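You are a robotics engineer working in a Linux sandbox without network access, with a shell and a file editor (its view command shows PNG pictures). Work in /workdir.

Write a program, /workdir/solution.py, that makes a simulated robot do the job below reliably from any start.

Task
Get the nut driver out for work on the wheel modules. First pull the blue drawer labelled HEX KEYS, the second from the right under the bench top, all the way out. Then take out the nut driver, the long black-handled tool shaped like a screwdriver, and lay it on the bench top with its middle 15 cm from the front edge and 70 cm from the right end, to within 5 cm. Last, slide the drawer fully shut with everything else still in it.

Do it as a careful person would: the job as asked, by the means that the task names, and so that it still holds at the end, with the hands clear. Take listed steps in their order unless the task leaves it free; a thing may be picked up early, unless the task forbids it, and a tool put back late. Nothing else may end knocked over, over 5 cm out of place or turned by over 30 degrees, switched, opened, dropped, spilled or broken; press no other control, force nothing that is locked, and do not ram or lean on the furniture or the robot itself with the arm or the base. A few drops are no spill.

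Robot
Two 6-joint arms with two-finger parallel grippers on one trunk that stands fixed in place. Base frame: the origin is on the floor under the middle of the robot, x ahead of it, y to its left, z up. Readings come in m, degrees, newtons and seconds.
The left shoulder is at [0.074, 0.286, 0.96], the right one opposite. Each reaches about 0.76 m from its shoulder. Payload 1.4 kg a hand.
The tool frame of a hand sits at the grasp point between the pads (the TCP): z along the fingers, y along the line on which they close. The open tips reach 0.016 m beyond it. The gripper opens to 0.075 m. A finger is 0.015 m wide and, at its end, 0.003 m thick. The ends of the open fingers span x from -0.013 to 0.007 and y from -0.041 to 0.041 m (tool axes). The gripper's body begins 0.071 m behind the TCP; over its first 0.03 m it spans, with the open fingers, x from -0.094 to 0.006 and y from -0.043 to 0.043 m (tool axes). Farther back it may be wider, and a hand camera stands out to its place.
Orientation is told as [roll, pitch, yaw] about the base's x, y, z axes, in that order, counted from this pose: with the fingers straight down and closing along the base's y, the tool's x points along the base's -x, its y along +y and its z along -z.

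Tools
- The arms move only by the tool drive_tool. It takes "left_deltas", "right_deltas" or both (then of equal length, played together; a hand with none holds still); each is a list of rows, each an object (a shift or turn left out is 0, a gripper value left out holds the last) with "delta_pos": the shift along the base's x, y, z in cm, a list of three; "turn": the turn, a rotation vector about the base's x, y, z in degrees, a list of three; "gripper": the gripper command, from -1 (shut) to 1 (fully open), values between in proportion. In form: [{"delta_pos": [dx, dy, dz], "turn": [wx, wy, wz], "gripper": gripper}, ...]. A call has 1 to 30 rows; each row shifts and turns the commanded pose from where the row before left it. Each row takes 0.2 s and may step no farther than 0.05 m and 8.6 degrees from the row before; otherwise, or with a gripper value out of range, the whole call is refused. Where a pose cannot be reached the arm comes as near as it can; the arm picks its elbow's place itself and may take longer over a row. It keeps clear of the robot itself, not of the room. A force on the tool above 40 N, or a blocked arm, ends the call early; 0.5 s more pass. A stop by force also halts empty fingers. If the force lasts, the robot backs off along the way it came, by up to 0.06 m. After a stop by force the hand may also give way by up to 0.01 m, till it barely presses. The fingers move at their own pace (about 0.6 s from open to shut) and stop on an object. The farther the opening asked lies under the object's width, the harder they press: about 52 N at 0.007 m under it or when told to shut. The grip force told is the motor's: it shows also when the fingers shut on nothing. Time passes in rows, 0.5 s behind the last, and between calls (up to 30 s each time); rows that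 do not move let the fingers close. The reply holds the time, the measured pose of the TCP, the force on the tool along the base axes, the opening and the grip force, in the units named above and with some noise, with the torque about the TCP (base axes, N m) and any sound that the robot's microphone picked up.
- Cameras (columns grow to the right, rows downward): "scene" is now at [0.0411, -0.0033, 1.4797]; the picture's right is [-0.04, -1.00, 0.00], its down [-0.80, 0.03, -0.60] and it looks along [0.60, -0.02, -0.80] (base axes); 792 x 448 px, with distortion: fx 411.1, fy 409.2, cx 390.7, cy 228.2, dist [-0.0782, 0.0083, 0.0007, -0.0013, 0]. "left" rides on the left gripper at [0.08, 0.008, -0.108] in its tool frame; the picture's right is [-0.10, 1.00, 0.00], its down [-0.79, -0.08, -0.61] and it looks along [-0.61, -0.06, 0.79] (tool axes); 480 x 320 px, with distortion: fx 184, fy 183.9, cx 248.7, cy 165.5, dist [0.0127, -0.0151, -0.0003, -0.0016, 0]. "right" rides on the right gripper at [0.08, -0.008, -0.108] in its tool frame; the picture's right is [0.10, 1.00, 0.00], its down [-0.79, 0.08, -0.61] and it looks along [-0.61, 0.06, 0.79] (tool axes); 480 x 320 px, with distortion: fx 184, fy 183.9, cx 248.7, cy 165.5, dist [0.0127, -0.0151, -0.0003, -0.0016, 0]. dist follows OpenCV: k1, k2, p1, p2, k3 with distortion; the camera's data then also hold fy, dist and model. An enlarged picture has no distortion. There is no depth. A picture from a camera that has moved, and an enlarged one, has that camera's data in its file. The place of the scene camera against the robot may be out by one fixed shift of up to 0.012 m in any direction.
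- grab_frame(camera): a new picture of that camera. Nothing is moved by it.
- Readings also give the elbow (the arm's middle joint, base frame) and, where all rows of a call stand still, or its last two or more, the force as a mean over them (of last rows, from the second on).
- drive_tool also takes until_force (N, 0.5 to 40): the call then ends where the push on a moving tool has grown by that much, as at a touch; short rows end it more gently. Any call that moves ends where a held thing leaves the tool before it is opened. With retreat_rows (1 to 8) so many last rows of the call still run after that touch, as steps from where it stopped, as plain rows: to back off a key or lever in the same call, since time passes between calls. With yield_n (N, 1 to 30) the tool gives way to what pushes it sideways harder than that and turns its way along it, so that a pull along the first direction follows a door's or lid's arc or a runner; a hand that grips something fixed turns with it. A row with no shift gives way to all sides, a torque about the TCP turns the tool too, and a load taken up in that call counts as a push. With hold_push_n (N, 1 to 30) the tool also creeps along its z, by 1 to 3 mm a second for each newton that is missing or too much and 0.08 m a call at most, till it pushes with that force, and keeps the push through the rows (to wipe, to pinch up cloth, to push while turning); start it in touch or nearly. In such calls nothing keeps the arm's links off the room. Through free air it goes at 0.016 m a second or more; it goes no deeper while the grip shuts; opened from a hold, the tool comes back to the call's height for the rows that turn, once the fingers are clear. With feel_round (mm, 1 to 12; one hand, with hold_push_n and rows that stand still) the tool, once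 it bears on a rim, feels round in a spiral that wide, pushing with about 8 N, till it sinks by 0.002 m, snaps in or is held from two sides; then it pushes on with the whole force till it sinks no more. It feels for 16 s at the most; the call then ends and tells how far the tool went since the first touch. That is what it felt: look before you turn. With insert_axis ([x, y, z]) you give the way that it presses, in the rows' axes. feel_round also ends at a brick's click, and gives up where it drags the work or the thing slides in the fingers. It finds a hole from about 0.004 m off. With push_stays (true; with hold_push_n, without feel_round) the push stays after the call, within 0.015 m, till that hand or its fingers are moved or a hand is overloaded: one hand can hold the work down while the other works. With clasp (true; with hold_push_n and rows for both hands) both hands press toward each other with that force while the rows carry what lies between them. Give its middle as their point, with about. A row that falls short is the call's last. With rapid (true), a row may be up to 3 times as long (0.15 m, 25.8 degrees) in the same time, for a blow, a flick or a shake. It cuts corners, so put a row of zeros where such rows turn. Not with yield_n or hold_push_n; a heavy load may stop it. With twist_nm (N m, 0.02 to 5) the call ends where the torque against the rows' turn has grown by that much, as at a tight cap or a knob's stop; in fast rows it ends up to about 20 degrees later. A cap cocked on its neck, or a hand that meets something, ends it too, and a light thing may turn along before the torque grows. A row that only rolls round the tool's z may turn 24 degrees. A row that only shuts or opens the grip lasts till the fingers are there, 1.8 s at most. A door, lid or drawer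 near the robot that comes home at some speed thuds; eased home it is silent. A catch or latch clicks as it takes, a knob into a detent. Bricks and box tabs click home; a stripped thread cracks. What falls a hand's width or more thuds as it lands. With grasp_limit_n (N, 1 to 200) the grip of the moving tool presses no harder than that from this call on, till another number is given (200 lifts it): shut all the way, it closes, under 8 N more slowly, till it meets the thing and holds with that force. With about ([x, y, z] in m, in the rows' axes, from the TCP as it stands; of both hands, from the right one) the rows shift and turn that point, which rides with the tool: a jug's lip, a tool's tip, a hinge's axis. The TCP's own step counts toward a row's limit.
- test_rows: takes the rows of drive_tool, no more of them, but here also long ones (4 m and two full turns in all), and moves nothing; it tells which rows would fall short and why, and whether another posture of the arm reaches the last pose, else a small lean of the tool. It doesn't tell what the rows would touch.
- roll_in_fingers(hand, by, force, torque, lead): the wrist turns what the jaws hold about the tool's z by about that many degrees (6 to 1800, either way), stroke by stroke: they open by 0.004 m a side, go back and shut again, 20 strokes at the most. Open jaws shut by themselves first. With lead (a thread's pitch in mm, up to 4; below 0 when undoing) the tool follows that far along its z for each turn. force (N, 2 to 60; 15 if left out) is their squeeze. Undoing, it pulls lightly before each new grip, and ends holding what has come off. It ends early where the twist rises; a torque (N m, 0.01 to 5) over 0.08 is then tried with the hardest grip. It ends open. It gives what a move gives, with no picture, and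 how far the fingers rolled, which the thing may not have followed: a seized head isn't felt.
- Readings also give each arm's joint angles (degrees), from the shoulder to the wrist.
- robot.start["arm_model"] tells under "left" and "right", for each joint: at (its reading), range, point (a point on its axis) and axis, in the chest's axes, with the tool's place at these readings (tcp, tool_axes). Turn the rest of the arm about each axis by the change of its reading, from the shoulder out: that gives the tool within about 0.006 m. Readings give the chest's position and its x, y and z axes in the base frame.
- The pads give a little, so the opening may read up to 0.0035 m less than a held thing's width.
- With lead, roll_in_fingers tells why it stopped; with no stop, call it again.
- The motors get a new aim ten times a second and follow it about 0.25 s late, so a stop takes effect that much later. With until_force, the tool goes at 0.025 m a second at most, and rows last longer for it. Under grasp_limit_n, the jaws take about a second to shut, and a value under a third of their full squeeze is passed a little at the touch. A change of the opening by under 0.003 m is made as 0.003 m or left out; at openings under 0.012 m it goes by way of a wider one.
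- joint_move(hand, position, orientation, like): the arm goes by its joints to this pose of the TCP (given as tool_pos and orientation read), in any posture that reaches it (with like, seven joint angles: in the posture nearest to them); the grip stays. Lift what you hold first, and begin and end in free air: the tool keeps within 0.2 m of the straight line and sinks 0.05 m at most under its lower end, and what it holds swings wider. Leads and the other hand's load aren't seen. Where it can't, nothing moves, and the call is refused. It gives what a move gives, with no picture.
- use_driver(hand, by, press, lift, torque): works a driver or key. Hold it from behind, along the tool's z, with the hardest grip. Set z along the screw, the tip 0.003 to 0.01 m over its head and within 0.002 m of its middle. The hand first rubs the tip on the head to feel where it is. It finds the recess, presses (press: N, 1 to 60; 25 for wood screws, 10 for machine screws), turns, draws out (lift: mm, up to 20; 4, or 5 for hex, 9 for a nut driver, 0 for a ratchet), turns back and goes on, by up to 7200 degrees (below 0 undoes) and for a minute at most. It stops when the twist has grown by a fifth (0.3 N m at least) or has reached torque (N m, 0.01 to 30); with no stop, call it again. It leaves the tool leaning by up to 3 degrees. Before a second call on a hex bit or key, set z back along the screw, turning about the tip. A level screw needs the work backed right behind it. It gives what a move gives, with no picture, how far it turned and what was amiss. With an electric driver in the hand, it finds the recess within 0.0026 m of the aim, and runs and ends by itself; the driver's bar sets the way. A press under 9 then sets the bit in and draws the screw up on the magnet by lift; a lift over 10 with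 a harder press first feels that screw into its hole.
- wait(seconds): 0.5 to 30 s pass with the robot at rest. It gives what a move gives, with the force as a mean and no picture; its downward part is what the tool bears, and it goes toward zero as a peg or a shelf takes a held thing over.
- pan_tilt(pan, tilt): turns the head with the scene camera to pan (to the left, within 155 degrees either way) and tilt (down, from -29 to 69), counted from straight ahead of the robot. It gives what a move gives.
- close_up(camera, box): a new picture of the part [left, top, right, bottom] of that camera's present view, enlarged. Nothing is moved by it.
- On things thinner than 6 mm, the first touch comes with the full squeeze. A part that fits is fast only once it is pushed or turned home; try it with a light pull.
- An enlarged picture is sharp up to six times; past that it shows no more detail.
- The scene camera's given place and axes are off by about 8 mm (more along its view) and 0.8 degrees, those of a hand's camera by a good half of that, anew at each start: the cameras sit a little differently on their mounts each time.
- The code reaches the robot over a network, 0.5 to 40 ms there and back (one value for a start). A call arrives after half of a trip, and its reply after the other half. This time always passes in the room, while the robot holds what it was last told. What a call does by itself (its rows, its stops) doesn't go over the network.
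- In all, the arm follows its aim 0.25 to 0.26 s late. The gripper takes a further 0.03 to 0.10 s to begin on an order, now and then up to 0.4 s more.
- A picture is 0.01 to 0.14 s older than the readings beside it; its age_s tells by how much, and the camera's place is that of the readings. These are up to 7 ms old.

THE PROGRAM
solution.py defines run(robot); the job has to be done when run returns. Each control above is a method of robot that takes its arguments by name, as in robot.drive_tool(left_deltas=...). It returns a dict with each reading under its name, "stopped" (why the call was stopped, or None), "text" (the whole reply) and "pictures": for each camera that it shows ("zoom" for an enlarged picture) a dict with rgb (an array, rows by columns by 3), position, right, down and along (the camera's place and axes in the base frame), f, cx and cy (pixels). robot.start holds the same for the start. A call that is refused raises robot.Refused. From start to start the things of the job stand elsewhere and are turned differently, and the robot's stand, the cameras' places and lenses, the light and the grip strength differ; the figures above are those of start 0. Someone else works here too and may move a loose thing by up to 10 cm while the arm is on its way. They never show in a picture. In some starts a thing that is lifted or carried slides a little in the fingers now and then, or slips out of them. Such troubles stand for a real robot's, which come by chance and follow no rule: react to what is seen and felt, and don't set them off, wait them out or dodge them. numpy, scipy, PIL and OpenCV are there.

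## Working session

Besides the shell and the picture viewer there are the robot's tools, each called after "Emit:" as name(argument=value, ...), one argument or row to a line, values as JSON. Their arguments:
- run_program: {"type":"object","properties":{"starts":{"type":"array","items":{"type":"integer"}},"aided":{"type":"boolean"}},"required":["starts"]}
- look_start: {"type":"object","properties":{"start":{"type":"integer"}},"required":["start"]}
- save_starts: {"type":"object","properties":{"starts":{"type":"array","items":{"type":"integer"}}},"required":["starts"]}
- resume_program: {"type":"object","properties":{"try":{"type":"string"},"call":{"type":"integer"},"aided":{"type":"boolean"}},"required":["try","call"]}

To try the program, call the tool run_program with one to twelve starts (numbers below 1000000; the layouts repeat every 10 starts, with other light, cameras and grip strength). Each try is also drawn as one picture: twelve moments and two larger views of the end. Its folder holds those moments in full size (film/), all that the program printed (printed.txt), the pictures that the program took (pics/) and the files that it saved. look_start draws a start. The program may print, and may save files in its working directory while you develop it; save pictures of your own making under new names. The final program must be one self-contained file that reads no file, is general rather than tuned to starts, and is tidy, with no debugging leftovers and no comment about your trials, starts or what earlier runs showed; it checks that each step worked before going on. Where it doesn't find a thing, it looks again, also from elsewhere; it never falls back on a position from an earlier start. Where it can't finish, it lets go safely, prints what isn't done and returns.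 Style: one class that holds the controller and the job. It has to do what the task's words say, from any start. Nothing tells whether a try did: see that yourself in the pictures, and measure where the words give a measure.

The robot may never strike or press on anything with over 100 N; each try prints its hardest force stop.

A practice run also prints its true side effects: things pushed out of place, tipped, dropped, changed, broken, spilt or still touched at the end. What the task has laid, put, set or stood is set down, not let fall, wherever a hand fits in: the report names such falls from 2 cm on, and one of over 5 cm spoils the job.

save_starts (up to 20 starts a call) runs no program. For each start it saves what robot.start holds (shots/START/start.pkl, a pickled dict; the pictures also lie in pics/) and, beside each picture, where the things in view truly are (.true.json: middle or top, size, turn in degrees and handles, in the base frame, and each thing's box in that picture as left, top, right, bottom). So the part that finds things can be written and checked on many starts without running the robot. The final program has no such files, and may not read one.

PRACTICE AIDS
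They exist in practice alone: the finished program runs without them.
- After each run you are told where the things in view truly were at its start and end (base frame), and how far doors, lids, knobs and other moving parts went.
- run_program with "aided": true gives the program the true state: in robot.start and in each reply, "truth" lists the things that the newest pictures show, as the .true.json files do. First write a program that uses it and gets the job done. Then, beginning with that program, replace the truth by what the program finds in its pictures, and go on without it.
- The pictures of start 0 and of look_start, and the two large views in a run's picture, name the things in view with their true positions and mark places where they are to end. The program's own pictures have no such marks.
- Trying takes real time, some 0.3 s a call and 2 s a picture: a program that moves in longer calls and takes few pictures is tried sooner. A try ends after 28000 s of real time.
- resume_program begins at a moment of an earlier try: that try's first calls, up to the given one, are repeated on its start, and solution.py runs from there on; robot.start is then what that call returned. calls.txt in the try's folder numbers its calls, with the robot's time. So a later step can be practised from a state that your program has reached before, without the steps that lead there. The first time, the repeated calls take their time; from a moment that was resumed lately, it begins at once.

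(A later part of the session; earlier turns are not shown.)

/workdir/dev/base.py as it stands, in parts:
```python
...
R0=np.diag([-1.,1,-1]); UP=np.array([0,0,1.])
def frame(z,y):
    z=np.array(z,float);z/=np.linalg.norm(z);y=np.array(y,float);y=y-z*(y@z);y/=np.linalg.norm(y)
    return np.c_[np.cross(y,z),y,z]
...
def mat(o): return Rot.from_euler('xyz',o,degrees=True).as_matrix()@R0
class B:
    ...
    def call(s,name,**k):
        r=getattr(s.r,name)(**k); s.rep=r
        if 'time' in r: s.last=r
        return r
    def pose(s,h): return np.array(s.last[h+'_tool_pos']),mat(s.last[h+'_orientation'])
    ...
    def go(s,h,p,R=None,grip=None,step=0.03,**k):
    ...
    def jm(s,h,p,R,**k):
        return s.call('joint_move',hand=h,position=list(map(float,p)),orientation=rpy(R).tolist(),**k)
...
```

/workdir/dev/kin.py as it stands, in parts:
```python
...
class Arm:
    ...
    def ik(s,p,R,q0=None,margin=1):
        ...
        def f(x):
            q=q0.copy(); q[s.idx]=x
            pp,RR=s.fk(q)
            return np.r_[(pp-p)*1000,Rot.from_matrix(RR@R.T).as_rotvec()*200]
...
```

View /workdir/m1.png

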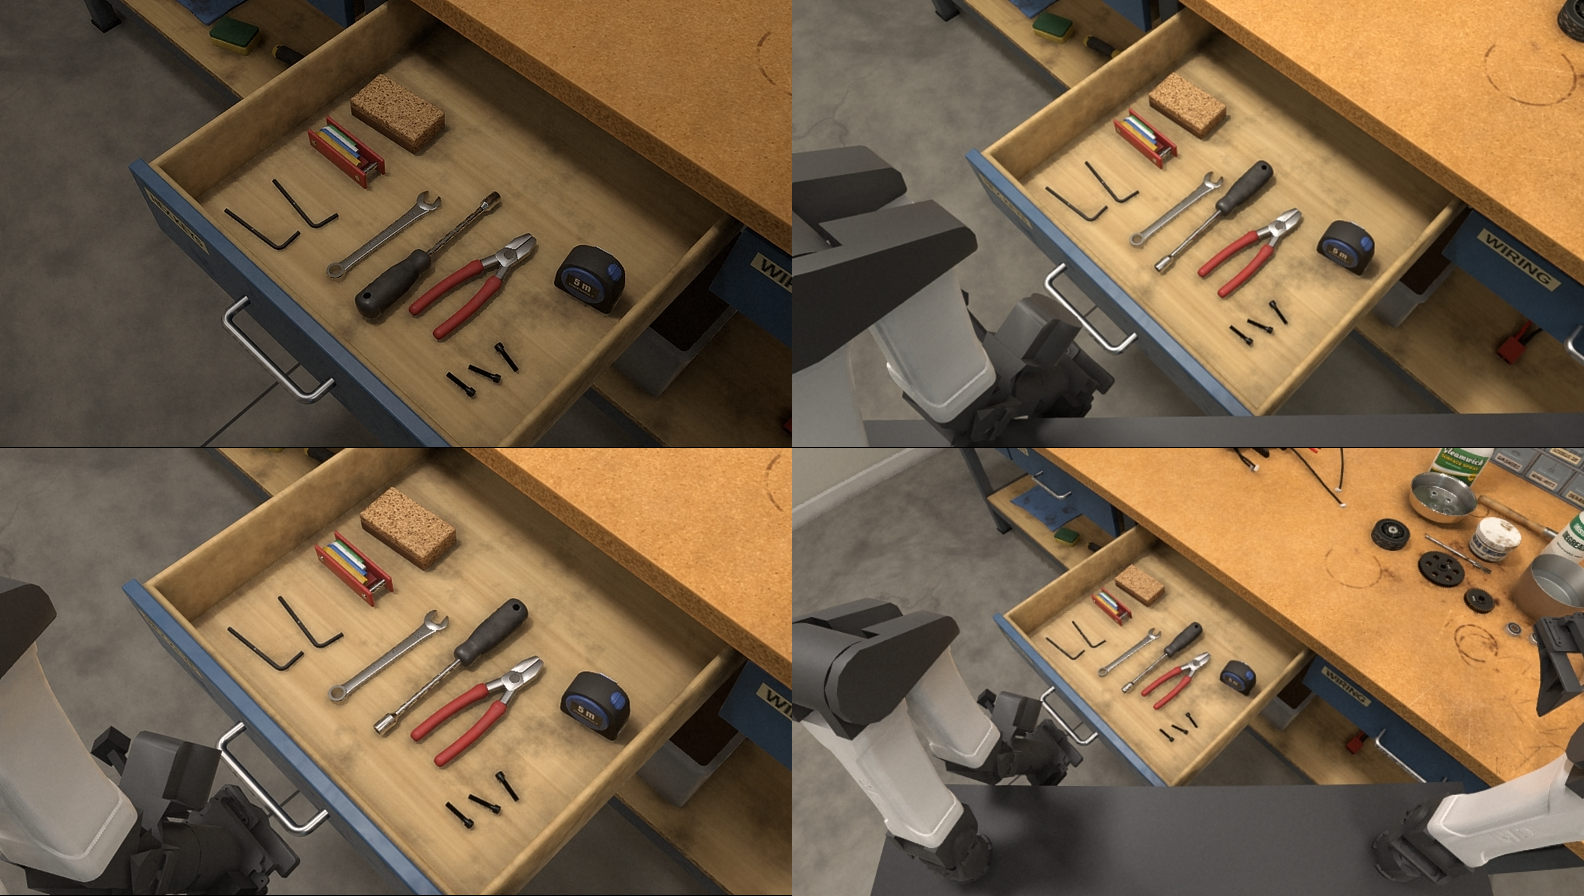

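```bash
cd /workdir/dev; cat > geo.py <<'E'
import numpy as np, cv2, pickle
np.set_printoptions(precision=4,suppress=True,linewidth=200)
UP=np.array([0,0,1.]); d=np.array([.70711,-.70711,0]); u=np.array([.70711,.70711,0])
def KD(c):
    return np.array([[c['f'],0,c['cx']],[0,c.get('fy',c['f']),c['cy']],[0,0,1]]),np.array(c.get('dist',np.zeros(5)),float)
def proj(c,P):
    P=np.asarray(P,float); R=np.array([c['right'],c['down'],c['along']]); v=(P-c['position'])@R.T
    x=v[...,0]/v[...,2]; y=v[...,1]/v[...,2]; K,k=KD(c); r2=x*x+y*y; g=1+k[0]*r2+k[1]*r2*r2
    xd=x*g+2*k[2]*x*y+k[3]*(r2+2*x*x); yd=y*g+k[2]*(r2+2*y*y)+2*k[3]*x*y
    return np.stack([K[0,0]*xd+K[0,2],K[1,1]*yd+K[1,2]],-1)
def ray(c,px):
    K,k=KD(c); n=cv2.undistortPoints(np.array(px,float).reshape(-1,1,2),K,k).reshape(-1,2)
    R=np.array([c['right'],c['down'],c['along']]); return np.c_[n,np.ones(len(n))]@R
def hit(c,px,nrm,off):
    r=ray(c,px); t=(off-c['position']@nrm)/(r@nrm); return c['position']+r*t[:,None]
def line(im,c,a,b,col=(0,255,0),s=1):
    P=proj(c,np.linspace(a,b,30))*s
    cv2.polylines(im,[np.int32(P)],False,col,1)
def B(P): P=np.atleast_2d(P); return np.c_[P@u,P@d,P[:,2]]
E
cat > t2.py <<'E'
from geo import *
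ims=[]
for st,H in ((0,[0.673,-0.114,0.724]),(1,[0.602,-0.114,0.724]),(2,[0.602,-0.044,0.724])):
  H=np.array(H)
  row=[]
  for t in 'fh':
    c=pickle.load(open(f'../runs/005_start{st}/{t}.pkl','rb'))['pictures']['left']; im=c['rgb'].copy()
    line(im,c,H-u*.075,H+u*.075)
    for z in (0.86,0.82): line(im,c,H+d*.014+UP*(z-.724)-u*.4,H+d*.014+UP*(z-.724)+u*.1)
    row.append(im)
  ims.append(np.vstack(row))
cv2.imwrite('../m1.png',np.hstack(ims)[...,::-1])
c=pickle.load(open('../runs/003_start0/b.pkl','rb'))['pictures']['zoom']
H=np.array([0.673,-0.114,0.724])
print('bar ends',B(hit(c,[(1120-792,212),(1292-792,300)],UP,.724))-B(H))
print('posts',B(hit(c,[(1141-792,184),(1316-792,267)],UP,.724))-B(H))
print('top edge',B(hit(c,[(960-792,0),(1583-792,268)],UP,.86))-B(H))
c=pickle.load(open('../runs/005_start0/k.pkl','rb'))['pictures']['zoom']
H=H-d*.4
print('bar ends',B(hit(c,[(226,322),(310,400)],UP,.724))-B(H))
print('posts',B(hit(c,[(245,299),(329,383)],UP,.724))-B(H))
print('top edge',B(hit(c,[(445,0),(791,227)],UP,.86))-B(H))
print('driver',B(hit(c,[(362,313),(426,255),(497,195)],UP,.704))-B(H), B(np.array([0.541,-0.01,0.704]))-B(H))
print('floor corners',B(hit(c,[(180,205),(430,20)],UP,.689))-B(H))
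for z in (.76,.77,.78,.79): print(z,'front top',B(hit(c,[(129,163),(140,159),(420,447),(153,172),(722,213)],UP,z))-B(H))
E
python3 t2.py
```

```text
bar ends [[ 0.0472 -0.0149  0.    ]
 [-0.0866 -0.0148  0.    ]]
posts [[ 0.05    0.0128  0.    ]
 [-0.0855  0.016   0.    ]]
top edge [[ 0.155  -0.0188  0.136 ]
 [-0.2559 -0.0025  0.136 ]]
bar ends [[ 0.0435 -0.0116  0.    ]
 [-0.0867 -0.007   0.    ]]
posts [[ 0.0511  0.0204  0.    ]
 [-0.0865  0.0191  0.    ]]
top edge [[ 0.1128  0.3887  0.136 ]
 [-0.3256  0.3992  0.136 ]]
driver [[-0.0422  0.1046 -0.02  ]
 [-0.0389  0.2077 -0.02  ]
 [-0.0392  0.3277 -0.02  ]] [[-0.0198  0.2331 -0.02  ]]
floor corners [[ 0.2284  0.0544 -0.035 ]
 [ 0.2369  0.4929 -0.035 ]]
0.76 front top [[ 0.2613  0.0313  0.036 ]
 [ 0.2572  0.0435  0.036 ]
 [-0.2088  0.0285  0.036 ]
 [ 0.2316  0.0429  0.036 ]
 [-0.2541  0.4498  0.036 ]]
0.77 front top [[ 0.2523  0.0289  0.046 ]
 [ 0.2483  0.0409  0.046 ]
 [-0.2112  0.0262  0.046 ]
 [ 0.223   0.0404  0.046 ]
 [-0.2558  0.4415  0.046 ]]
0.78 front top [[ 0.2433  0.0265  0.056 ]
 [ 0.2393  0.0384  0.056 ]
 [-0.2135  0.0239  0.056 ]
 [ 0.2144  0.0379  0.056 ]
 [-0.2575  0.4333  0.056 ]]
0.79 front top [[ 0.2343  0.0241  0.066 ]
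 [ 0.2304  0.0358  0.066 ]
 [-0.2159  0.0216  0.066 ]
 [ 0.2058  0.0353  0.066 ]
 [-0.2592  0.425   0.066 ]]
```

View /workdir/m1.png

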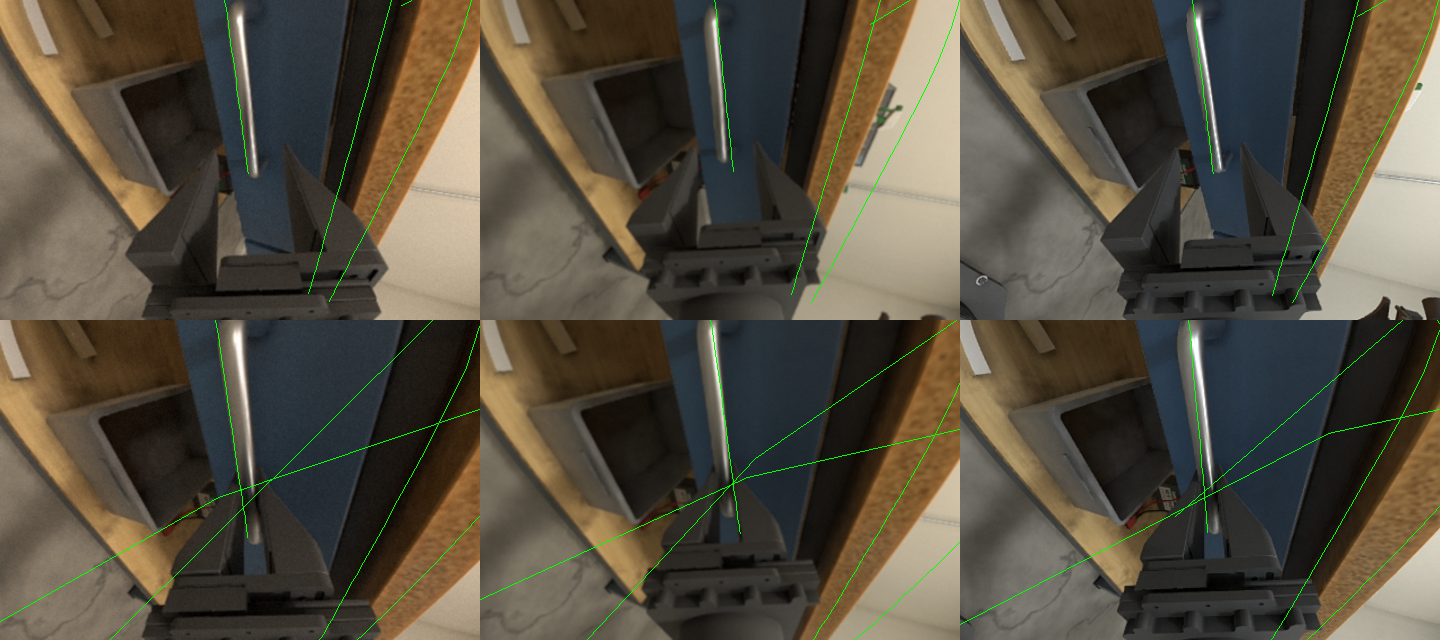

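```bash
cd /workdir/dev; cat > t3.py <<'E'
from kin import *
np.set_printoptions(precision=0,suppress=True,linewidth=200)
L=Arm('left');Rr=Arm('right')
d=np.array([.7071,-.7071,0]);u=np.array([.7071,.7071,0]);up=np.array([0,0,1.])
def RR(pitch,lean,sg):
    a=np.radians(pitch); z=d*np.cos(a)-up*np.sin(a); y=sg*np.cross(u,z); l=np.radians(lean)
    return frame(z*np.cos(l)+u*np.sin(l),y)
H=np.array([0.673,-0.114,0.724])
for sg in (-1,1):
  for du in (0,-0.03):
    for lean in (-10,0,10,20,30):
      out=[]
      for pitch in (5,15,25,35):
        q,e,er=L.ik(H+u*du,RR(pitch,lean,sg),[37,80,0,60,-30,83,sg*93]); out.append(f"p{pitch}: el{q[3]:.0f} e{e:.0f}")
      print(sg,du,lean,' | '.join(out))
print('open')
for H in ([0.673,-0.114,0.724],[0.602,-0.114,0.724],[0.602,-0.044,0.724]):
 for sg in (-1,1):
  for lean in (0,15):
    out=[]
    for pitch in (55,70,85):
        q,e,er=L.ik(np.array(H)-d*.4-u*.02,RR(pitch,lean,sg),[27,40,0,140,-10,83,sg*93]); out.append(f"p{pitch}: {q[[0,1,3,4,5,6]]} e{e:.0f}")
    print(H,sg,lean,' | '.join(out))
E
python3 t3.py; python3 -c "
import pickle
for i in (0,1,2):
  r=pickle.load(open(f'../runs/005_start{i}/f.pkl','rb')); c=r['pictures']['left']; print({k:v for k,v in c.items() if k in('f','cx','cy','fy','dist')})
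"; python3 - <<'E'
import pickle,numpy as np
from base import mat
np.set_printoptions(precision=3,suppress=True,linewidth=200)
for i in range(8):
    d=pickle.load(open(f'../shots/{i}/start.pkl','rb'))
    for h in ('right',):
        c=d['pictures'][h]; R=mat(d[h+'_orientation']); print(i,h,R.T@(c['position']-d[h+'_tool_pos']),R.T@c['along'],R.T@c['right'],c['f'],c['cx'],c['cy'],c['dist'])
E
```

```text
-1 0 -10 p5: el14 e5 | p15: el27 e0 | p25: el21 e0 | p35: el14 e10
-1 0 0 p5: el14 e5 | p15: el27 e0 | p25: el23 e0 | p35: el14 e9
-1 0 10 p5: el14 e9 | p15: el14 e3 | p25: el14 e4 | p35: el14 e12
-1 0 20 p5: el14 e18 | p15: el14 e13 | p25: el14 e14 | p35: el14 e20
-1 0 30 p5: el14 e29 | p15: el14 e25 | p25: el14 e26 | p35: el14 e31
-1 -0.03 -10 p5: el14 e0 | p15: el35 e0 | p25: el32 e0 | p35: el14 e5
-1 -0.03 0 p5: el14 e1 | p15: el33 e0 | p25: el31 e0 | p35: el14 e5
-1 -0.03 10 p5: el14 e7 | p15: el14 e0 | p25: el14 e1 | p35: el14 e10
-1 -0.03 20 p5: el14 e16 | p15: el14 e11 | p25: el14 e12 | p35: el14 e19
-1 -0.03 30 p5: el14 e28 | p15: el14 e25 | p25: el14 e25 | p35: el14 e30
1 0 -10 p5: el14 e31 | p15: el14 e27 | p25: el14 e28 | p35: el14 e33
1 0 0 p5: el14 e19 | p15: el14 e14 | p25: el14 e15 | p35: el14 e22
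1 0 10 p5: el14 e10 | p15: el14 e3 | p25: el14 e5 | p35: el14 e14
1 0 20 p5: el14 e5 | p15: el26 e0 | p25: el23 e0 | p35: el14 e8
1 0 30 p5: el14 e5 | p15: el27 e0 | p25: el24 e0 | p35: el14 e7
1 -0.03 -10 p5: el14 e24 | p15: el14 e20 | p25: el14 e21 | p35: el14 e27
1 -0.03 0 p5: el14 e13 | p15: el14 e7 | p25: el14 e9 | p35: el14 e17
1 -0.03 10 p5: el14 e5 | p15: el27 e0 | p25: el23 e0 | p35: el14 e8
1 -0.03 20 p5: el14 e0 | p15: el35 e0 | p25: el33 e0 | p35: el14 e4
1 -0.03 30 p5: el14 e1 | p15: el33 e0 | p25: el31 e0 | p35: el14 e4
open
[0.673, -0.114, 0.724] -1 0 p55: [  27.   36.  152.  -41.   80. -105.] e0 | p70: [  29.   32.  139.  -11.   85. -105.] e0 | p85: [  31.   36.  124.   15.   89. -104.] e0
[0.673, -0.114, 0.724] -1 15 p55: [ 37.  41. 151. -49. 100. -97.] e0 | p70: [ 38.  36. 140. -18. 102. -97.] e0 | p85: [ 39.  38. 126.   9. 104. -97.] e0
[0.673, -0.114, 0.724] 1 0 p55: [  9.  38. 141. -29.  71.  60.] e0 | p70: [ 14.  36. 130.  -3.  80.  60.] e0 | p85: [ 17.  40. 115.  20.  88.  62.] e0
[0.673, -0.114, 0.724] 1 15 p55: [ 17.  36. 149. -43.  88.  67.] e0 | p70: [ 21.  32. 138. -14.  96.  67.] e0 | p85: [ 24.  36. 123.  11. 102.  68.] e0
[0.602, -0.114, 0.724] -1 0 p55: [ 37.  37. 165. -57.  85. -97.] e0 | p70: [ 38.  27. 154. -21.  88. -96.] e0 | p85: [ 39.  29. 139.   7.  90. -96.] e0
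[0.602, -0.114, 0.724] -1 15 p55: [ 50.  42. 162. -59. 108. -86.] e0 | p70: [ 49.  32. 152. -24. 106. -86.] e0 | p85: [ 48.  33. 139.   4. 105. -87.] e0
[0.602, -0.114, 0.724] 1 0 p55: [ 13.  35. 158. -43.  72.  63.] e0 | p70: [ 17.  29. 147. -14.  81.  64.] e0 | p85: [ 21.  32. 133.  10.  88.  66.] e0
[0.602, -0.114, 0.724] 1 15 p55: [ 23.  36. 165. -58.  92.  72.] e0 | p70: [ 27.  26. 153. -23.  98.  73.] e0 | p85: [ 30.  28. 139.   5. 103.  75.] e0
[0.602, -0.044, 0.724] -1 0 p55: [  15.   39.  172.  -62.   73. -115.] e0 | p70: [  21.   24.  162.  -24.   82. -113.] e0 | p85: [  25.   25.  148.    2.   88. -110.] e0
[0.602, -0.044, 0.724] -1 15 p55: [  31.   52.  172.  -81.   97. -101.] e0 | p70: [  34.   32.  164.  -38.  101. -101.] e0 | p85: [ 36.  29. 151.  -8. 104. -99.] e0
[0.602, -0.044, 0.724] 1 0 p55: [ -6.  34. 157. -34.  63.  44.] e0 | p70: [  1.  28. 149. -11.  76.  48.] e0 | p85: [  7.  30. 138.   9.  87.  52.] e0
[0.602, -0.044, 0.724] 1 15 p55: [  2.  36. 168. -60.  79.  55.] e0 | p70: [ 10.  24. 159. -28.  91.  57.] e0 | p85: [ 16.  25. 146.  -3. 101.  60.] e0
{'f': 184.0, 'cx': 248.7, 'cy': 165.5, 'fy': 183.9, 'dist': array([ 0.0127, -0.0151, -0.0003, -0.0016,  0.    ])}
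{'f': 184.0, 'cx': 248.7, 'cy': 165.5, 'fy': 183.9, 'dist': array([ 0.0127, -0.0151, -0.0003, -0.0016,  0.    ])}
{'f': 184.0, 'cx': 248.7, 'cy': 165.5, 'fy': 183.9, 'dist': array([ 0.0127, -0.0151, -0.0003, -0.0016,  0.    ])}
0 right [ 0.08  -0.008 -0.108] [-0.609  0.057  0.791] [0.096 0.995 0.002] 184.0 248.7 165.5 [ 0.013 -0.015 -0.    -0.002  0.   ]
1 right [ 0.08  -0.007 -0.108] [-0.609  0.06   0.791] [0.099 0.995 0.   ] 184.0 248.7 165.5 [ 0.013 -0.015 -0.    -0.002  0.   ]
2 right [ 0.079 -0.007 -0.108] [-0.61  0.06  0.79] [ 0.097  0.995 -0.001] 184.0 248.7 165.5 [ 0.013 -0.015 -0.    -0.002  0.   ]
3 right [ 0.079 -0.008 -0.108] [-0.609  0.059  0.791] [ 0.097  0.995 -0.   ] 184.0 248.7 165.5 [ 0.013 -0.015 -0.    -0.002  0.   ]
4 right [ 0.075 -0.006 -0.103] [-0.608  0.058  0.792] [0.097 0.995 0.002] 184.0 248.7 165.5 [ 0.013 -0.015 -0.    -0.002  0.   ]
5 right [ 0.08  -0.007 -0.108] [-0.609  0.06   0.791] [ 0.097  0.995 -0.001] 184.0 248.7 165.5 [ 0.013 -0.015 -0.    -0.002  0.   ]
6 right [ 0.079 -0.008 -0.108] [-0.608  0.059  0.792] [0.098 0.995 0.   ] 184.0 248.7 165.5 [ 0.013 -0.015 -0.    -0.002  0.   ]
7 right [ 0.081 -0.008 -0.108] [-0.61   0.058  0.79 ] [0.097 0.995 0.001] 184.0 248.7 165.5 [ 0.013 -0.015 -0.    -0.002  0.   ]
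```

```bash
cd /workdir/dev; python3 - <<'E'
import pickle,numpy as np,cv2
from base import mat
from geo import proj
np.set_printoptions(precision=3,suppress=True,linewidth=200)
ims=[]
for i in range(20):
    d=pickle.load(open(f'../shots/{i}/start.pkl','rb'))
    o=[]
    for h in ('left','right'):
        c=d['pictures'][h]; R=mat(d[h+'_orientation']); o.append((R.T@(c['position']-d[h+'_tool_pos']),R.T@c['along']))
        im=c['rgb'].copy()
        for p in ([0,.0375,.016],[0,-.0375,.016],[0,0,0],[.007,.0375,.016],[.007,-.0375,.016]):
            x=proj(c,d[h+'_tool_pos']+R@np.array(p)); cv2.circle(im,tuple(np.int32(np.round(x))),1,(0,255,0),-1)
        if i<6: ims.append(im[100:,60:440])
    if i<12: print(i,*o[0],*o[1])
cv2.imwrite('../m1.png',np.vstack([np.hstack(ims[k:k+4]) for k in (0,4,8)])[...,::-1])
E
```

```text
0 [ 0.079  0.007 -0.108] [-0.609 -0.061  0.791] [ 0.08  -0.008 -0.108] [-0.609  0.057  0.791]
1 [ 0.079  0.008 -0.106] [-0.609 -0.06   0.791] [ 0.08  -0.007 -0.108] [-0.609  0.06   0.791]
2 [ 0.08   0.009 -0.108] [-0.611 -0.06   0.79 ] [ 0.079 -0.007 -0.108] [-0.61  0.06  0.79]
3 [ 0.079  0.008 -0.108] [-0.608 -0.06   0.792] [ 0.079 -0.008 -0.108] [-0.609  0.059  0.791]
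4 [ 0.08   0.009 -0.108] [-0.609 -0.061  0.791] [ 0.075 -0.006 -0.103] [-0.608  0.058  0.792]
5 [ 0.081  0.008 -0.108] [-0.609 -0.06   0.791] [ 0.08  -0.007 -0.108] [-0.609  0.06   0.791]
6 [ 0.079  0.008 -0.108] [-0.608 -0.06   0.792] [ 0.079 -0.008 -0.108] [-0.608  0.059  0.792]
7 [ 0.08   0.006 -0.108] [-0.61  -0.061  0.79 ] [ 0.081 -0.008 -0.108] [-0.61   0.058  0.79 ]
8 [ 0.079  0.009 -0.108] [-0.61  -0.061  0.79 ] [ 0.079 -0.008 -0.108] [-0.609  0.059  0.791]
9 [ 0.081  0.008 -0.108] [-0.609 -0.06   0.791] [ 0.08  -0.007 -0.108] [-0.609  0.059  0.791]
10 [ 0.079  0.008 -0.108] [-0.611 -0.058  0.79 ] [ 0.079 -0.008 -0.108] [-0.61   0.061  0.79 ]
11 [ 0.08   0.007 -0.108] [-0.609 -0.058  0.791] [ 0.08  -0.008 -0.108] [-0.609  0.061  0.791]
```

View /workdir/m1.png

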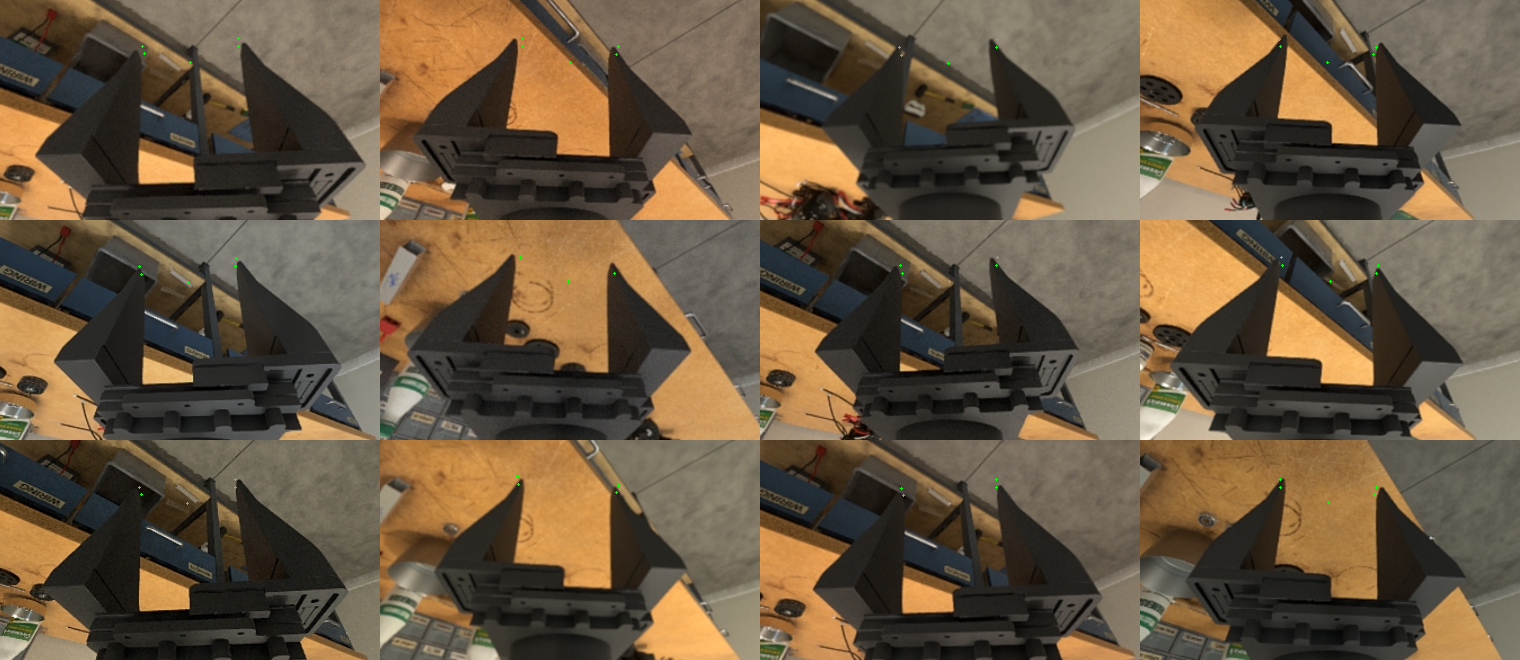

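```bash
cd /workdir; cat > dev/e3.py <<'E'
def run(robot):
    b=B(robot)
    T={t['name']:t for t in robot.start['truth']}
    H=np.array(T['hex key drawer']['handles'][0]); n=np.array(T['hex key drawer']['axis']); n/=np.linalg.norm(n); d=-n; u=np.cross(UP,d)
    M=np.array([u,d,UP])
    def sh(tag,h='left',O=H):
        l=b.last; p,R=b.pose(h)
        print(tag,l['time'],np.round(M@(p-O)*1000,1),'pitch %.1f'%np.degrees(np.arcsin(-R[2,2])),'F',np.round(M@l[h+'_contact_force'],1),'gap',l[h+'_finger_gap'],'q',np.round(l[h+'_joint angles']).astype(int),(l['stopped'] or '')[:150])
        for ln in l['text'].split('\n'):
            if not ln.startswith(('left','right','time','chest','head','stop')): print('   |',ln[:250])
    b.go('right',[0.22,-0.50,1.02],R0)
    b.go('left',[0.28,0.3,1.02],R0)
    def RR(p):
        a=np.radians(p); z=d*np.cos(a)-UP*np.sin(a); return frame(z,-np.cross(u,z))
    R=RR(20); z=R[:,2]; G=H-0.025*u
    b.jm('left',G-0.10*z,R); sh('pre')
    b.go('left',G-0.06*z,R,grip=0.1); sh('pre')
    b.go('left',G-0.025*z,R); sh('pre')
    b.go('left',G+0.025*z,R,step=0.004,until_force=6); sh('touch')
    b.call('grab_frame',camera='left')
    b.call('drive_tool',left_deltas=[{'gripper':-1}]); sh('shut')
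    b.call('grab_frame',camera='left')
    rv=np.degrees(Rot.from_matrix(RR(75)@RR(20).T).as_rotvec())
    w=np.minimum(np.minimum(np.arange(1,31),np.arange(30,0,-1)),5.); w/=w.sum()
    b.call('drive_tool',left_deltas=[{'delta_pos':(n*37*k).tolist(),'turn':(rv*k).tolist()} for k in w]); sh('pull')
    b.call('drive_tool',left_deltas=[{'delta_pos':(n*0.4).tolist()}]*20,until_force=10); sh('end')
    b.call('grab_frame',camera='left'); print([t['now'] for t in b.rep['truth'] if t['name']=='hex key drawer'])
    b.call('drive_tool',left_deltas=[{'delta_pos':(n*0.4).tolist()}]*10,until_force=10); sh('end2')
    b.call('drive_tool',left_deltas=[{'gripper':-0.1}]); sh('open')
    p,R=b.pose('left'); pe,Re=p,R
    b.go('left',p+UP*0.05+n*0.01,R); sh('up')
    b.call('grab_frame',camera='left')
    b.go('left',p+UP*0.2,R); sh('up')
    b.go('left',[0.22,0.45,1.0],R0); sh('park')
    b.call('pan_tilt',pan=0,tilt=60)
    r=b.call('grab_frame',camera='scene')
    N=[t for t in r['truth'] if t['name']=='nut driver'][0]; C=np.array(N['centre']); Hd=np.array(N['handles'][0]); ax=(C-Hd)/np.linalg.norm(C-Hd)
    P=Hd+0.015*ax; x=ax*np.sign(ax@d)
    Rg=Rot.from_rotvec(-u*np.radians(12)).as_matrix()@Rot.from_rotvec(-d*np.radians(-10)).as_matrix()@frame(-UP,np.cross(-UP,x))
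    print('z tool',M@Rg[:,2])
    b.jm('right',P+UP*0.25,Rg); sh('R over','right',P)
    b.go('right',P+UP*0.12,Rg,grip=0.5); sh('R over','right',P)
    b.call('grab_frame',camera='right')
    b.go('right',P+UP*0.05,Rg); sh('R over','right',P)
    b.call('grab_frame',camera='right')
    b.go('right',P+UP*0.025,Rg); sh('R over','right',P)
    b.go('right',P-UP*0.02,Rg,step=0.003,until_force=5); sh('R touch','right',P)
    b.call('grab_frame',camera='right'); b.call('grab_frame',camera='scene')
    b.call('drive_tool',right_deltas=[{'delta_pos':[0,0,0.3]}]); sh('R rise','right',P)
    b.call('drive_tool',right_deltas=[{'gripper':-1}]); sh('R shut','right',P)
    b.go('right',P+UP*0.2,Rg,step=0.02); sh('R lift','right',P)
    b.call('grab_frame',camera='right'); r=b.call('grab_frame',camera='scene')
    print([t for t in r['truth'] if t['name']=='nut driver'])
    print(robot.test_rows(right_deltas=[{'delta_pos':[10,10,0]},{'delta_pos':[-10,-10,0]}]))
    b.go('right',P+UP*0.2+u*0.15,Rg,step=0.02); sh('R far','right',P)
    b.call('drive_tool',right_deltas=[{'delta_pos':(-u*3).tolist()}]); sh('R back3','right',P)
E
cat dev/base.py dev/e3.py > solution.py
```

```text
(no output)
```

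Emit:
run_program(
  starts=[0,2],
  aided=true,
)

```text
start 0: the program crashed; ended at 32 s after 20 calls; force stops 0; side effects: none; picture: runs/006_start0/film.png
truly, at the start (base frame, m): hex key drawer middle [0.849, -0.29, 0.71], slid to 0.0 (shut 0.0, open 0.4); workbench right end top [0.46, -0.629, 0.86], turned -135.0 degrees; flanged bearing middle [0.516, -0.7, 0.864], turned -55.0 degrees; flanged bearing middle [0.495, -0.742, 0.864], turned -35.0 degrees; spur gear middle [0.583, -0.654, 0.866], turned 173.0 degrees; wiring drawer middle [0.471, -0.668, 0.71], slid to 0.0 (shut 0.0, open 0.4); square tube middle [0.446, -0.848, 0.873], turned -133.0 degrees
truly, at the end (base frame, m): hex key drawer middle [0.849, -0.29, 0.71], slid to 0.0 (shut 0.0, open 0.4); workbench right end top [0.46, -0.629, 0.86], turned -135.0 degrees; flanged bearing middle [0.516, -0.7, 0.864], turned -55.0 degrees; flanged bearing middle [0.495, -0.742, 0.864], turned -35.0 degrees; spur gear middle [0.583, -0.654, 0.866], turned 173.0 degrees; wiring drawer middle [0.471, -0.668, 0.71], slid to 0.0 (shut 0.0, open 0.4); square tube middle [0.446, -0.848, 0.873], turned -133.0 degrees
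truly, parts that move: hex key drawer slides from 0 (shut) to 400 (open) mm: 0 at the start, 0 to 0 on the way, 0 at the end; wiring drawer slides from 0 (shut) to 400 (open) mm: 0 at the start, 0 to 0 on the way, 0 at the end
pre 4.8 [-25.1 -94.7  35.4] pitch 20.2 F [-1.2 -6.6  4.4] gap 0.0751 q [ 36  70   0  89 -49  82 -93] 
pre 5.7 [-23.2 -55.9  27.8] pitch 18.9 F [-1.4 -6.9  4.1] gap 0.0411 q [ 37  78   0  74 -42  82 -93] 
pre 6.7 [-24.8 -22.4   8.6] pitch 20.1 F [ -1.5 -12.4   6. ] gap 0.0411 q [ 38  88   0  54 -31  83 -93] 
touch 7.6 [-24.8 -22.4   5. ] pitch 20.2 F [ 0.5  3.  -1.9] gap 0.0411 q [ 38  88   0  53 -31  83 -93] stopped in row 2 (left hand): the force on the tool changed by as much as was asked; the commanded pose now lies on the row's line, as far along as th
shut 8.6 [-25.  -22.4   5. ] pitch 20.2 F [-0.4  3.5 -2.9] gap 0.0 q [ 38  88   0  53 -31  83 -93] 
pull 15.2 [ -28.2 -393.5    4.1] pitch 75.5 F [ 0.2  3.5 -2.2] gap 0.0 q [  31   32    0  133    1   86 -103] 
end 19.8 [ -25.5 -474.8    5.6] pitch 76.1 F [ 0.6  1.6 -2.5] gap 0.0 q [  26   24    0  152   -8   86 -108] 
[0.0]
end2 22.4 [ -25.5 -513.4    7. ] pitch 76.0 F [-0.1  2.5 -3. ] gap 0.0 q [  22   19    0  160  -12   84 -112] 
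open 23.3 [ -25.7 -513.8    7.2] pitch 76.0 F [ 0.5  2.2 -2.8] gap 0.034 q [  22   19    0  160  -12   84 -112] 
up 24.3 [ -26.2 -525.    55.7] pitch 76.1 F [-0.4  1.1 -4.8] gap 0.034 q [  21    0    0  160    7   84 -113] 
up 26.1 [ -24.5 -512.2  206.4] pitch 75.8 F [ 0.8 -2.3 -3.8] gap 0.034 q [  22  -22    0  135   54   84 -112] 
park 30.6 [  77.8 -716.3  278.6] pitch 89.1 F [-2.4  0.  -2.2] gap 0.034 q [-35  -5   0 104  80  90 -36] 
Traceback (most recent call last):
  File "solution.py", line 74, in run
    N=[t for t in r['truth'] if t['name']=='nut driver'][0]; C=np.array(N['centre']); Hd=np.array(N['handles'][0]); ax=(C-Hd)/np.linalg.norm(C-Hd)
      ~~~~~~~~~~~~~~~~~~~~~~~~~~~~~~~~~~~~~~~~~~~~~~~~~~^^^
IndexError: list index out of range

start 2: the program crashed; ended at 24 s after 20 calls; force stops 0; side effects: none; picture: runs/006_start2/film.png
truly, at the start (base frame, m): hex key drawer middle [0.778, -0.219, 0.71], slid to 0.0 (shut 0.0, open 0.4); workbench right end top [0.389, -0.559, 0.86], turned -135.0 degrees; flanged bearing middle [0.446, -0.629, 0.864], turned -55.0 degrees; flanged bearing middle [0.424, -0.672, 0.864], turned -35.0 degrees; spur gear middle [0.513, -0.583, 0.866], turned 173.0 degrees; square tube middle [0.375, -0.778, 0.873], turned -133.0 degrees; wiring drawer middle [0.4, -0.598, 0.71], slid to 0.0 (shut 0.0, open 0.4); big spur gear middle [0.594, -0.53, 0.866], turned 9.0 degrees; wash tub middle [0.516, -0.721, 0.895], turned -135.0 degrees; grease brush middle [0.64, -0.584, 0.864], turned -132.0 degrees
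truly, at the end (base frame, m): hex key drawer middle [0.778, -0.219, 0.71], slid to 0.0 (shut 0.0, open 0.4); workbench right end top [0.389, -0.559, 0.86], turned -135.0 degrees; flanged bearing middle [0.446, -0.629, 0.864], turned -55.0 degrees; flanged bearing middle [0.424, -0.672, 0.864], turned -35.0 degrees; spur gear middle [0.513, -0.583, 0.866], turned 173.0 degrees; square tube middle [0.375, -0.778, 0.873], turned -133.0 degrees; wiring drawer middle [0.4, -0.598, 0.71], slid to 0.0 (shut 0.0, open 0.4); wash tub middle [0.516, -0.721, 0.895], turned -135.0 degrees; big spur gear middle [0.594, -0.53, 0.866], turned 9.0 degrees; vice jaw middle [0.257, -0.924, 0.917], slid to 0.0 (shut -0.043, open 0.032)
truly, parts that move: hex key drawer slides from 0 (shut) to 400 (open) mm: 0 at the start, 0 to 0 on the way, 0 at the end; wiring drawer slides from 0 (shut) to 400 (open) mm: 0 at the start, 0 to 0 on the way, 0 at the end; vice jaw slides from -43 (shut) to 32 (open) mm: 0 at the start, 0 to 0 on the way, 0 at the end
pre 4.6 [-22.8 -90.6  41.1] pitch 19.4 F [-0.3  0.6  2.4] gap 0.0749 q [ 34  61   0 118 -69  80 -93] 
pre 5.5 [-26.5 -57.9  21.5] pitch 19.8 F [-0.9 -4.5  4.8] gap 0.041 q [ 35  67   0 107 -64  81 -93] 
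pre 6.5 [-23.4 -24.8   8.5] pitch 19.9 F [ 1.7 -3.7  0.4] gap 0.041 q [ 36  72   0  96 -58  81 -93] 
touch 7.4 [-23.3 -23.7   7.6] pitch 20.0 F [-0.6  1.4 -1. ] gap 0.041 q [ 36  72   0  95 -57  82 -93] stopped in row 2 (left hand): the force on the tool changed by as much as was asked; the commanded pose now lies on the row's line, as far along as th
shut 8.5 [-23.4 -23.7   7.5] pitch 20.0 F [-0.6  1.3  1.4] gap 0.0 q [ 36  72   0  95 -57  82 -93] 
pull 15.1 [ -24.6 -394.7    6.2] pitch 75.4 F [-0.   0.1 -2.2] gap 0.0 q [  24   22    0  157  -12   85 -110] 
end 18.4 [ -24.7 -448.2    5.8] pitch 76.1 F [-0.   2.  -1.7] gap 0.0 q [  18   17    0  167  -17   84 -116] 
[0.0]
end2 19.1 [ -24.7 -448.2    5.8] pitch 76.1 F [-0.2  2.6 -3.3] gap 0.0 q [  18   17    0  167  -17   84 -116] 
open 20.2 [ -24.6 -448.3    6.4] pitch 76.0 F [-0.1  1.  -1.2] gap 0.0338 q [  18   17    0  167  -17   84 -116] 
up 20.9 [ -24.4 -447.4    7.1] pitch 75.7 F [ 0.8  1.9 -2.4] gap 0.0338 q [  18   17    0  167  -17   84 -116] 
up 21.7 [ -23.8 -447.    10.9] pitch 75.5 F [-0.   2.1 -3.1] gap 0.0338 q [  18   15    0  167  -16   84 -116] 
park 22.4 [ -23.8 -447.    12.2] pitch 75.5 F [-1.1  1.9 -3.1] gap 0.0338 q [  18   14    0  167  -15   84 -116] 
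Traceback (most recent call last):
  File "solution.py", line 74, in run
    N=[t for t in r['truth'] if t['name']=='nut driver'][0]; C=np.array(N['centre']); Hd=np.array(N['handles'][0]); ax=(C-Hd)/np.linalg.norm(C-Hd)
      ~~~~~~~~~~~~~~~~~~~~~~~~~~~~~~~~~~~~~~~~~~~~~~~~~~^^^
IndexError: list index out of range
```

```bash
cd /workdir; python3 - <<'E'
s=open('dev/e3.py').read()
s=s.replace("""    b.go('left',G+0.025*z,R,step=0.004,until_force=6); sh('touch')
""","""    creep('left',z,0.004,14,12)
""")
s=s.replace("""    b.go('right',[0.22,-0.50,1.02],R0)
""","""    def creep(h,v,step,nmax,fmax):
        p0=b.pose(h)[0]; out=[]; fs=[]
        for k in range(nmax):
            b.call('drive_tool',**{h+'_deltas':[{'delta_pos':(v*step*100).tolist()}]})
            f=-v@b.last[h+'_contact_force']; fs.append(f)
            out.append('%.1f/%.1f'%((b.pose(h)[0]-p0)@v*1000,f))
            if b.last['stopped'] or (k>2 and f-fs[2]>fmax): break
        print('creep',step,' '.join(out))
    b.go('right',[0.22,-0.50,1.02],R0)
""")
s=s.replace("""    b.call('drive_tool',left_deltas=[{'gripper':-1}]); sh('shut')""","""    sh('touch'); b.call('drive_tool',left_deltas=[{'delta_pos':(-z*0.8).tolist()}]); sh('back')
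    b.call('drive_tool',left_deltas=[{'gripper':-1}]); sh('shut')""")
s=s.replace("""    b.call('drive_tool',left_deltas=[{'delta_pos':(n*0.4).tolist()}]*20,until_force=10); sh('end')""","""    sh('end'); creep('left',n,0.005,20,14); sh('end')""")
s=s.replace("""    b.call('drive_tool',left_deltas=[{'delta_pos':(n*0.4).tolist()}]*10,until_force=10); sh('end2')""","""    b.call('drive_tool',left_deltas=[{'delta_pos':(d*2).tolist()}]); sh('relax')""")
s=s.replace("""    b.go('right',P-UP*0.02,Rg,step=0.003,until_force=5); sh('R touch','right',P)""","""    creep('right',-UP,0.003,16,8); sh('R touch','right',P)""")
s=s.replace("[0,0,0.3]","[0,0,0.8]").replace("p+UP*0.05+n*0.01","p+UP*0.05")
open('dev/e3.py','w').write(s)
E
cat dev/base.py dev/e3.py > solution.py
```

```text
(no output)
```

Emit:
run_program(
  starts=[0,2],
  aided=true,
)

```text
start 0: the program crashed; ended at 44 s after 44 calls; force stops 1, the hardest at 43 N; side effects: none; picture: runs/007_start0/film.png
truly, at the start (base frame, m): hex key drawer middle [0.849, -0.29, 0.71], slid to 0.0 (shut 0.0, open 0.4); workbench right end top [0.46, -0.629, 0.86], turned -135.0 degrees; flanged bearing middle [0.516, -0.7, 0.864], turned -55.0 degrees; flanged bearing middle [0.495, -0.742, 0.864], turned -35.0 degrees; spur gear middle [0.583, -0.654, 0.866], turned 173.0 degrees; wiring drawer middle [0.471, -0.668, 0.71], slid to 0.0 (shut 0.0, open 0.4); square tube middle [0.446, -0.848, 0.873], turned -133.0 degrees
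truly, at the end (base frame, m): hex key drawer middle [0.567, -0.008, 0.71], slid to 0.399 (shut 0.0, open 0.4); nut driver middle [0.542, -0.011, 0.704], turned -44.0 degrees; workbench right end top [0.46, -0.629, 0.86], turned -135.0 degrees; flanged bearing middle [0.516, -0.7, 0.864], turned -55.0 degrees; flanged bearing middle [0.495, -0.742, 0.864], turned -35.0 degrees; spur gear middle [0.583, -0.654, 0.866], turned 173.0 degrees; wiring drawer middle [0.471, -0.668, 0.71], slid to 0.0 (shut 0.0, open 0.4); square tube middle [0.446, -0.848, 0.873], turned -133.0 degrees
truly, parts that move: hex key drawer slides from 0 (shut) to 400 (open) mm: 0 at the start, 0 to 400 on the way, 399 at the end; wiring drawer slides from 0 (shut) to 400 (open) mm: 0 at the start, 0 to 0 on the way, 0 at the end
tch 20.0 F [ -0.6 -11.9   5.4] gap 0.0411 q [ 38  96   0  36 -22  83 -93] 
back 11.2 [-23.6 -10.3  -4.7] pitch 20.4 F [ 1.5 15.3 -7.5] gap 0.0411 q [ 38  94   0  42 -26  83 -93] 
shut 12.2 [-22.7  -6.4   7.4] pitch 18.0 F [1.1 6.8 0.3] gap 0.0119 q [ 37  94   0  42 -28  82 -92] 
pull 18.8 [ -22.4 -329.3    9.9] pitch 64.4 F [  2.5  11.3 -11. ] gap 0.0116 q [  32   37    0  127   -9   84 -101] 
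end 18.8 [ -22.4 -329.3    9.9] pitch 64.4 F [  2.5  11.3 -11. ] gap 0.0116 q [  32   37    0  127   -9   84 -101] 
creep 0.005 5.5/12.6 10.5/14.1 16.5/13.4 21.9/13.2 26.1/13.9 30.9/11.8 36.1/12.8 41.4/13.0 46.8/12.6 52.0/12.5 57.4/12.0 63.0/12.7 67.6/13.2 72.1/14.0 78.9/12.3 80.0/17.9 80.4/20.2 80.8/22.6 75.0/-0.4
end 33.3 [ -22.1 -404.3   11.1] pitch 61.9 F [-0.3 -0.4  1.3] gap 0.0116 q [  27   29    0  147  -23   80 -106] stopped in row 1 (left hand): the force on the tool passed its limit at 43 N (the readings are from after the stop); the commanded pose is now the mea
[0.4]
relax 34.1 [ -23.5 -401.5   10.4] pitch 64.4 F [-2.8 -9.6 10.4] gap 0.0116 q [  28   29    0  144  -18   81 -105] 
open 35.5 [ -23.4 -401.8   10.8] pitch 64.5 F [0.8 0.4 0.5] gap 0.0337 q [  28   29    0  145  -17   81 -105] 
up 36.5 [ -21.4 -395.1   55.6] pitch 63.9 F [ 0.4  0.4 -3. ] gap 0.0337 q [  28   18    0  143   -6   81 -105] 
up 38.3 [ -24.6 -399.2  210.4] pitch 64.3 F [ 0.4 -0.6 -3.3] gap 0.0337 q [  28   -6    0  125   36   81 -105] 
park 42.8 [  79.1 -716.7  278.5] pitch 89.7 F [-3.1 -0.7 -2.1] gap 0.0337 q [-36  -4   0 103  80  90 -36] 
z tool [ 0.1736  0.2048 -0.9633]
Traceback (most recent call last):
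  File "solution.py", line 87, in run
    b.jm('right',P+UP*0.25,Rg); sh('R over','right',P)
    ~~~~^^^^^^^^^^^^^^^^^^^^^^
  File "solution.py", line 34, in jm
    return s.call('joint_move',hand=h,position=list(map(float,p)),orientation=rpy(R).tolist(),**k)
           ~~~~~~^^^^^^^^^^^^^^^^^^^^^^^^^^^^^^^^^^^^^^^^^^^^^^^^^^^^^^^^^^^^^^^^^^^^^^^^^^^^^^^^^
  File "solution.py", line 16, in call
    r=getattr(s.r,name)(**k); s.rep=r
Refused: it found no way there; nothing moved

start 2: the program crashed; ended at 45 s after 48 calls; force stops 1, the hardest at 56 N; side effects: none; picture: runs/007_start2/film.png
truly, at the start (base frame, m): hex key drawer middle [0.778, -0.219, 0.71], slid to 0.0 (shut 0.0, open 0.4); workbench right end top [0.389, -0.559, 0.86], turned -135.0 degrees; flanged bearing middle [0.446, -0.629, 0.864], turned -55.0 degrees; flanged bearing middle [0.424, -0.672, 0.864], turned -35.0 degrees; spur gear middle [0.513, -0.583, 0.866], turned 173.0 degrees; square tube middle [0.375, -0.778, 0.873], turned -133.0 degrees; wiring drawer middle [0.4, -0.598, 0.71], slid to 0.0 (shut 0.0, open 0.4); big spur gear middle [0.594, -0.53, 0.866], turned 9.0 degrees; wash tub middle [0.516, -0.721, 0.895], turned -135.0 degrees; grease brush middle [0.64, -0.584, 0.864], turned -132.0 degrees
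truly, at the end (base frame, m): hex key drawer middle [0.496, 0.063, 0.71], slid to 0.3987 (shut 0.0, open 0.4); nut driver middle [0.481, 0.041, 0.704], turned 135.0 degrees; workbench right end top [0.389, -0.559, 0.86], turned -135.0 degrees; flanged bearing middle [0.446, -0.629, 0.864], turned -55.0 degrees; flanged bearing middle [0.424, -0.672, 0.864], turned -35.0 degrees; spur gear middle [0.513, -0.583, 0.866], turned 173.0 degrees; square tube middle [0.375, -0.778, 0.873], turned -133.0 degrees; wiring drawer middle [0.4, -0.598, 0.71], slid to 0.0 (shut 0.0, open 0.4); wash tub middle [0.516, -0.721, 0.895], turned -135.0 degrees; big spur gear middle [0.594, -0.53, 0.866], turned 9.0 degrees; vice jaw middle [0.257, -0.924, 0.917], slid to 0.0 (shut -0.043, open 0.032)
truly, parts that move: hex key drawer slides from 0 (shut) to 400 (open) mm: 0 at the start, 0 to 400 on the way, 398.7 at the end; wiring drawer slides from 0 (shut) to 400 (open) mm: 0 at the start, 0 to 0 on the way, 0 at the end; vice jaw slides from -43 (shut) to 32 (open) mm: 0 at the start, 0 to 0 on the way, 0 at the end
 -5.7] pitch 19.9 F [ -3.5 -19.7   9.5] gap 0.041 q [ 37  79   0  82 -50  83 -93] 
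back 14.3 [-25.7   7.5  -9.8] pitch 20.5 F [ 0.6  1.1 -1.1] gap 0.041 q [ 37  79   0  83 -51  83 -93] 
shut 15.2 [-25.7  11.8   0.5] pitch 17.5 F [-1.   0.  -0.8] gap 0.0103 q [ 37  79   0  82 -54  82 -90] 
pull 21.7 [ -25.5 -337.1   -9.8] pitch 69.7 F [  1.6  11.  -10.4] gap 0.0106 q [  28   31    0  148  -18   83 -103] 
end 21.7 [ -25.5 -337.1   -9.8] pitch 69.7 F [  1.6  11.  -10.4] gap 0.0106 q [  28   31    0  148  -18   83 -103] 
creep 0.005 5.4/11.7 9.7/9.2 15.1/12.1 20.1/9.0 25.4/11.2 29.8/11.3 34.0/11.4 41.2/9.7 44.8/11.7 51.4/10.0 56.9/9.7 61.0/11.0 65.8/13.4 65.9/16.8 66.0/19.1 66.1/21.8 66.5/25.2 61.8/0.2
end 34.8 [ -25.5 -398.9   -8.8] pitch 66.4 F [ 1.6  0.2 -0.2] gap 0.0106 q [  19   28    0  163  -31   77 -111] stopped in row 1 (left hand): the force on the tool passed its limit at 56 N (the readings are from after the stop); the commanded pose is now the mea
[0.4]
relax 35.5 [ -26.5 -397.    -9.4] pitch 68.9 F [ -2.1 -11.1  13.9] gap 0.0106 q [  21   28    0  161  -27   79 -110] 
open 36.4 [ -25.2 -390.7   -8.6] pitch 68.7 F [ 0.2 -3.9  5.4] gap 0.0334 q [  21   28    0  160  -26   79 -109] 
up 37.3 [ -25.5 -390.5   36.5] pitch 69.1 F [ 1.3 -0.4 -4. ] gap 0.0338 q [  21   11    0  159   -8   79 -109] 
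up 39.1 [ -24.3 -386.2  191.9] pitch 67.8 F [ 2.   1.8 -2.1] gap 0.0338 q [  21  -20    0  139   42   79 -109] 
park 43.6 [  77.2 -615.5  279.3] pitch 89.2 F [-4.7  0.7 -3.5] gap 0.0338 q [-35  -5   0 104  80  90 -36] 
z tool [ 0.1736  0.2048 -0.9633]
Traceback (most recent call last):
  File "solution.py", line 87, in run
    b.jm('right',P+UP*0.25,Rg); sh('R over','right',P)
    ~~~~^^^^^^^^^^^^^^^^^^^^^^
  File "solution.py", line 34, in jm
    return s.call('joint_move',hand=h,position=list(map(float,p)),orientation=rpy(R).tolist(),**k)
           ~~~~~~^^^^^^^^^^^^^^^^^^^^^^^^^^^^^^^^^^^^^^^^^^^^^^^^^^^^^^^^^^^^^^^^^^^^^^^^^^^^^^^^^
  File "solution.py", line 16, in call
    r=getattr(s.r,name)(**k); s.rep=r
Refused: it found no way there; nothing moved
```

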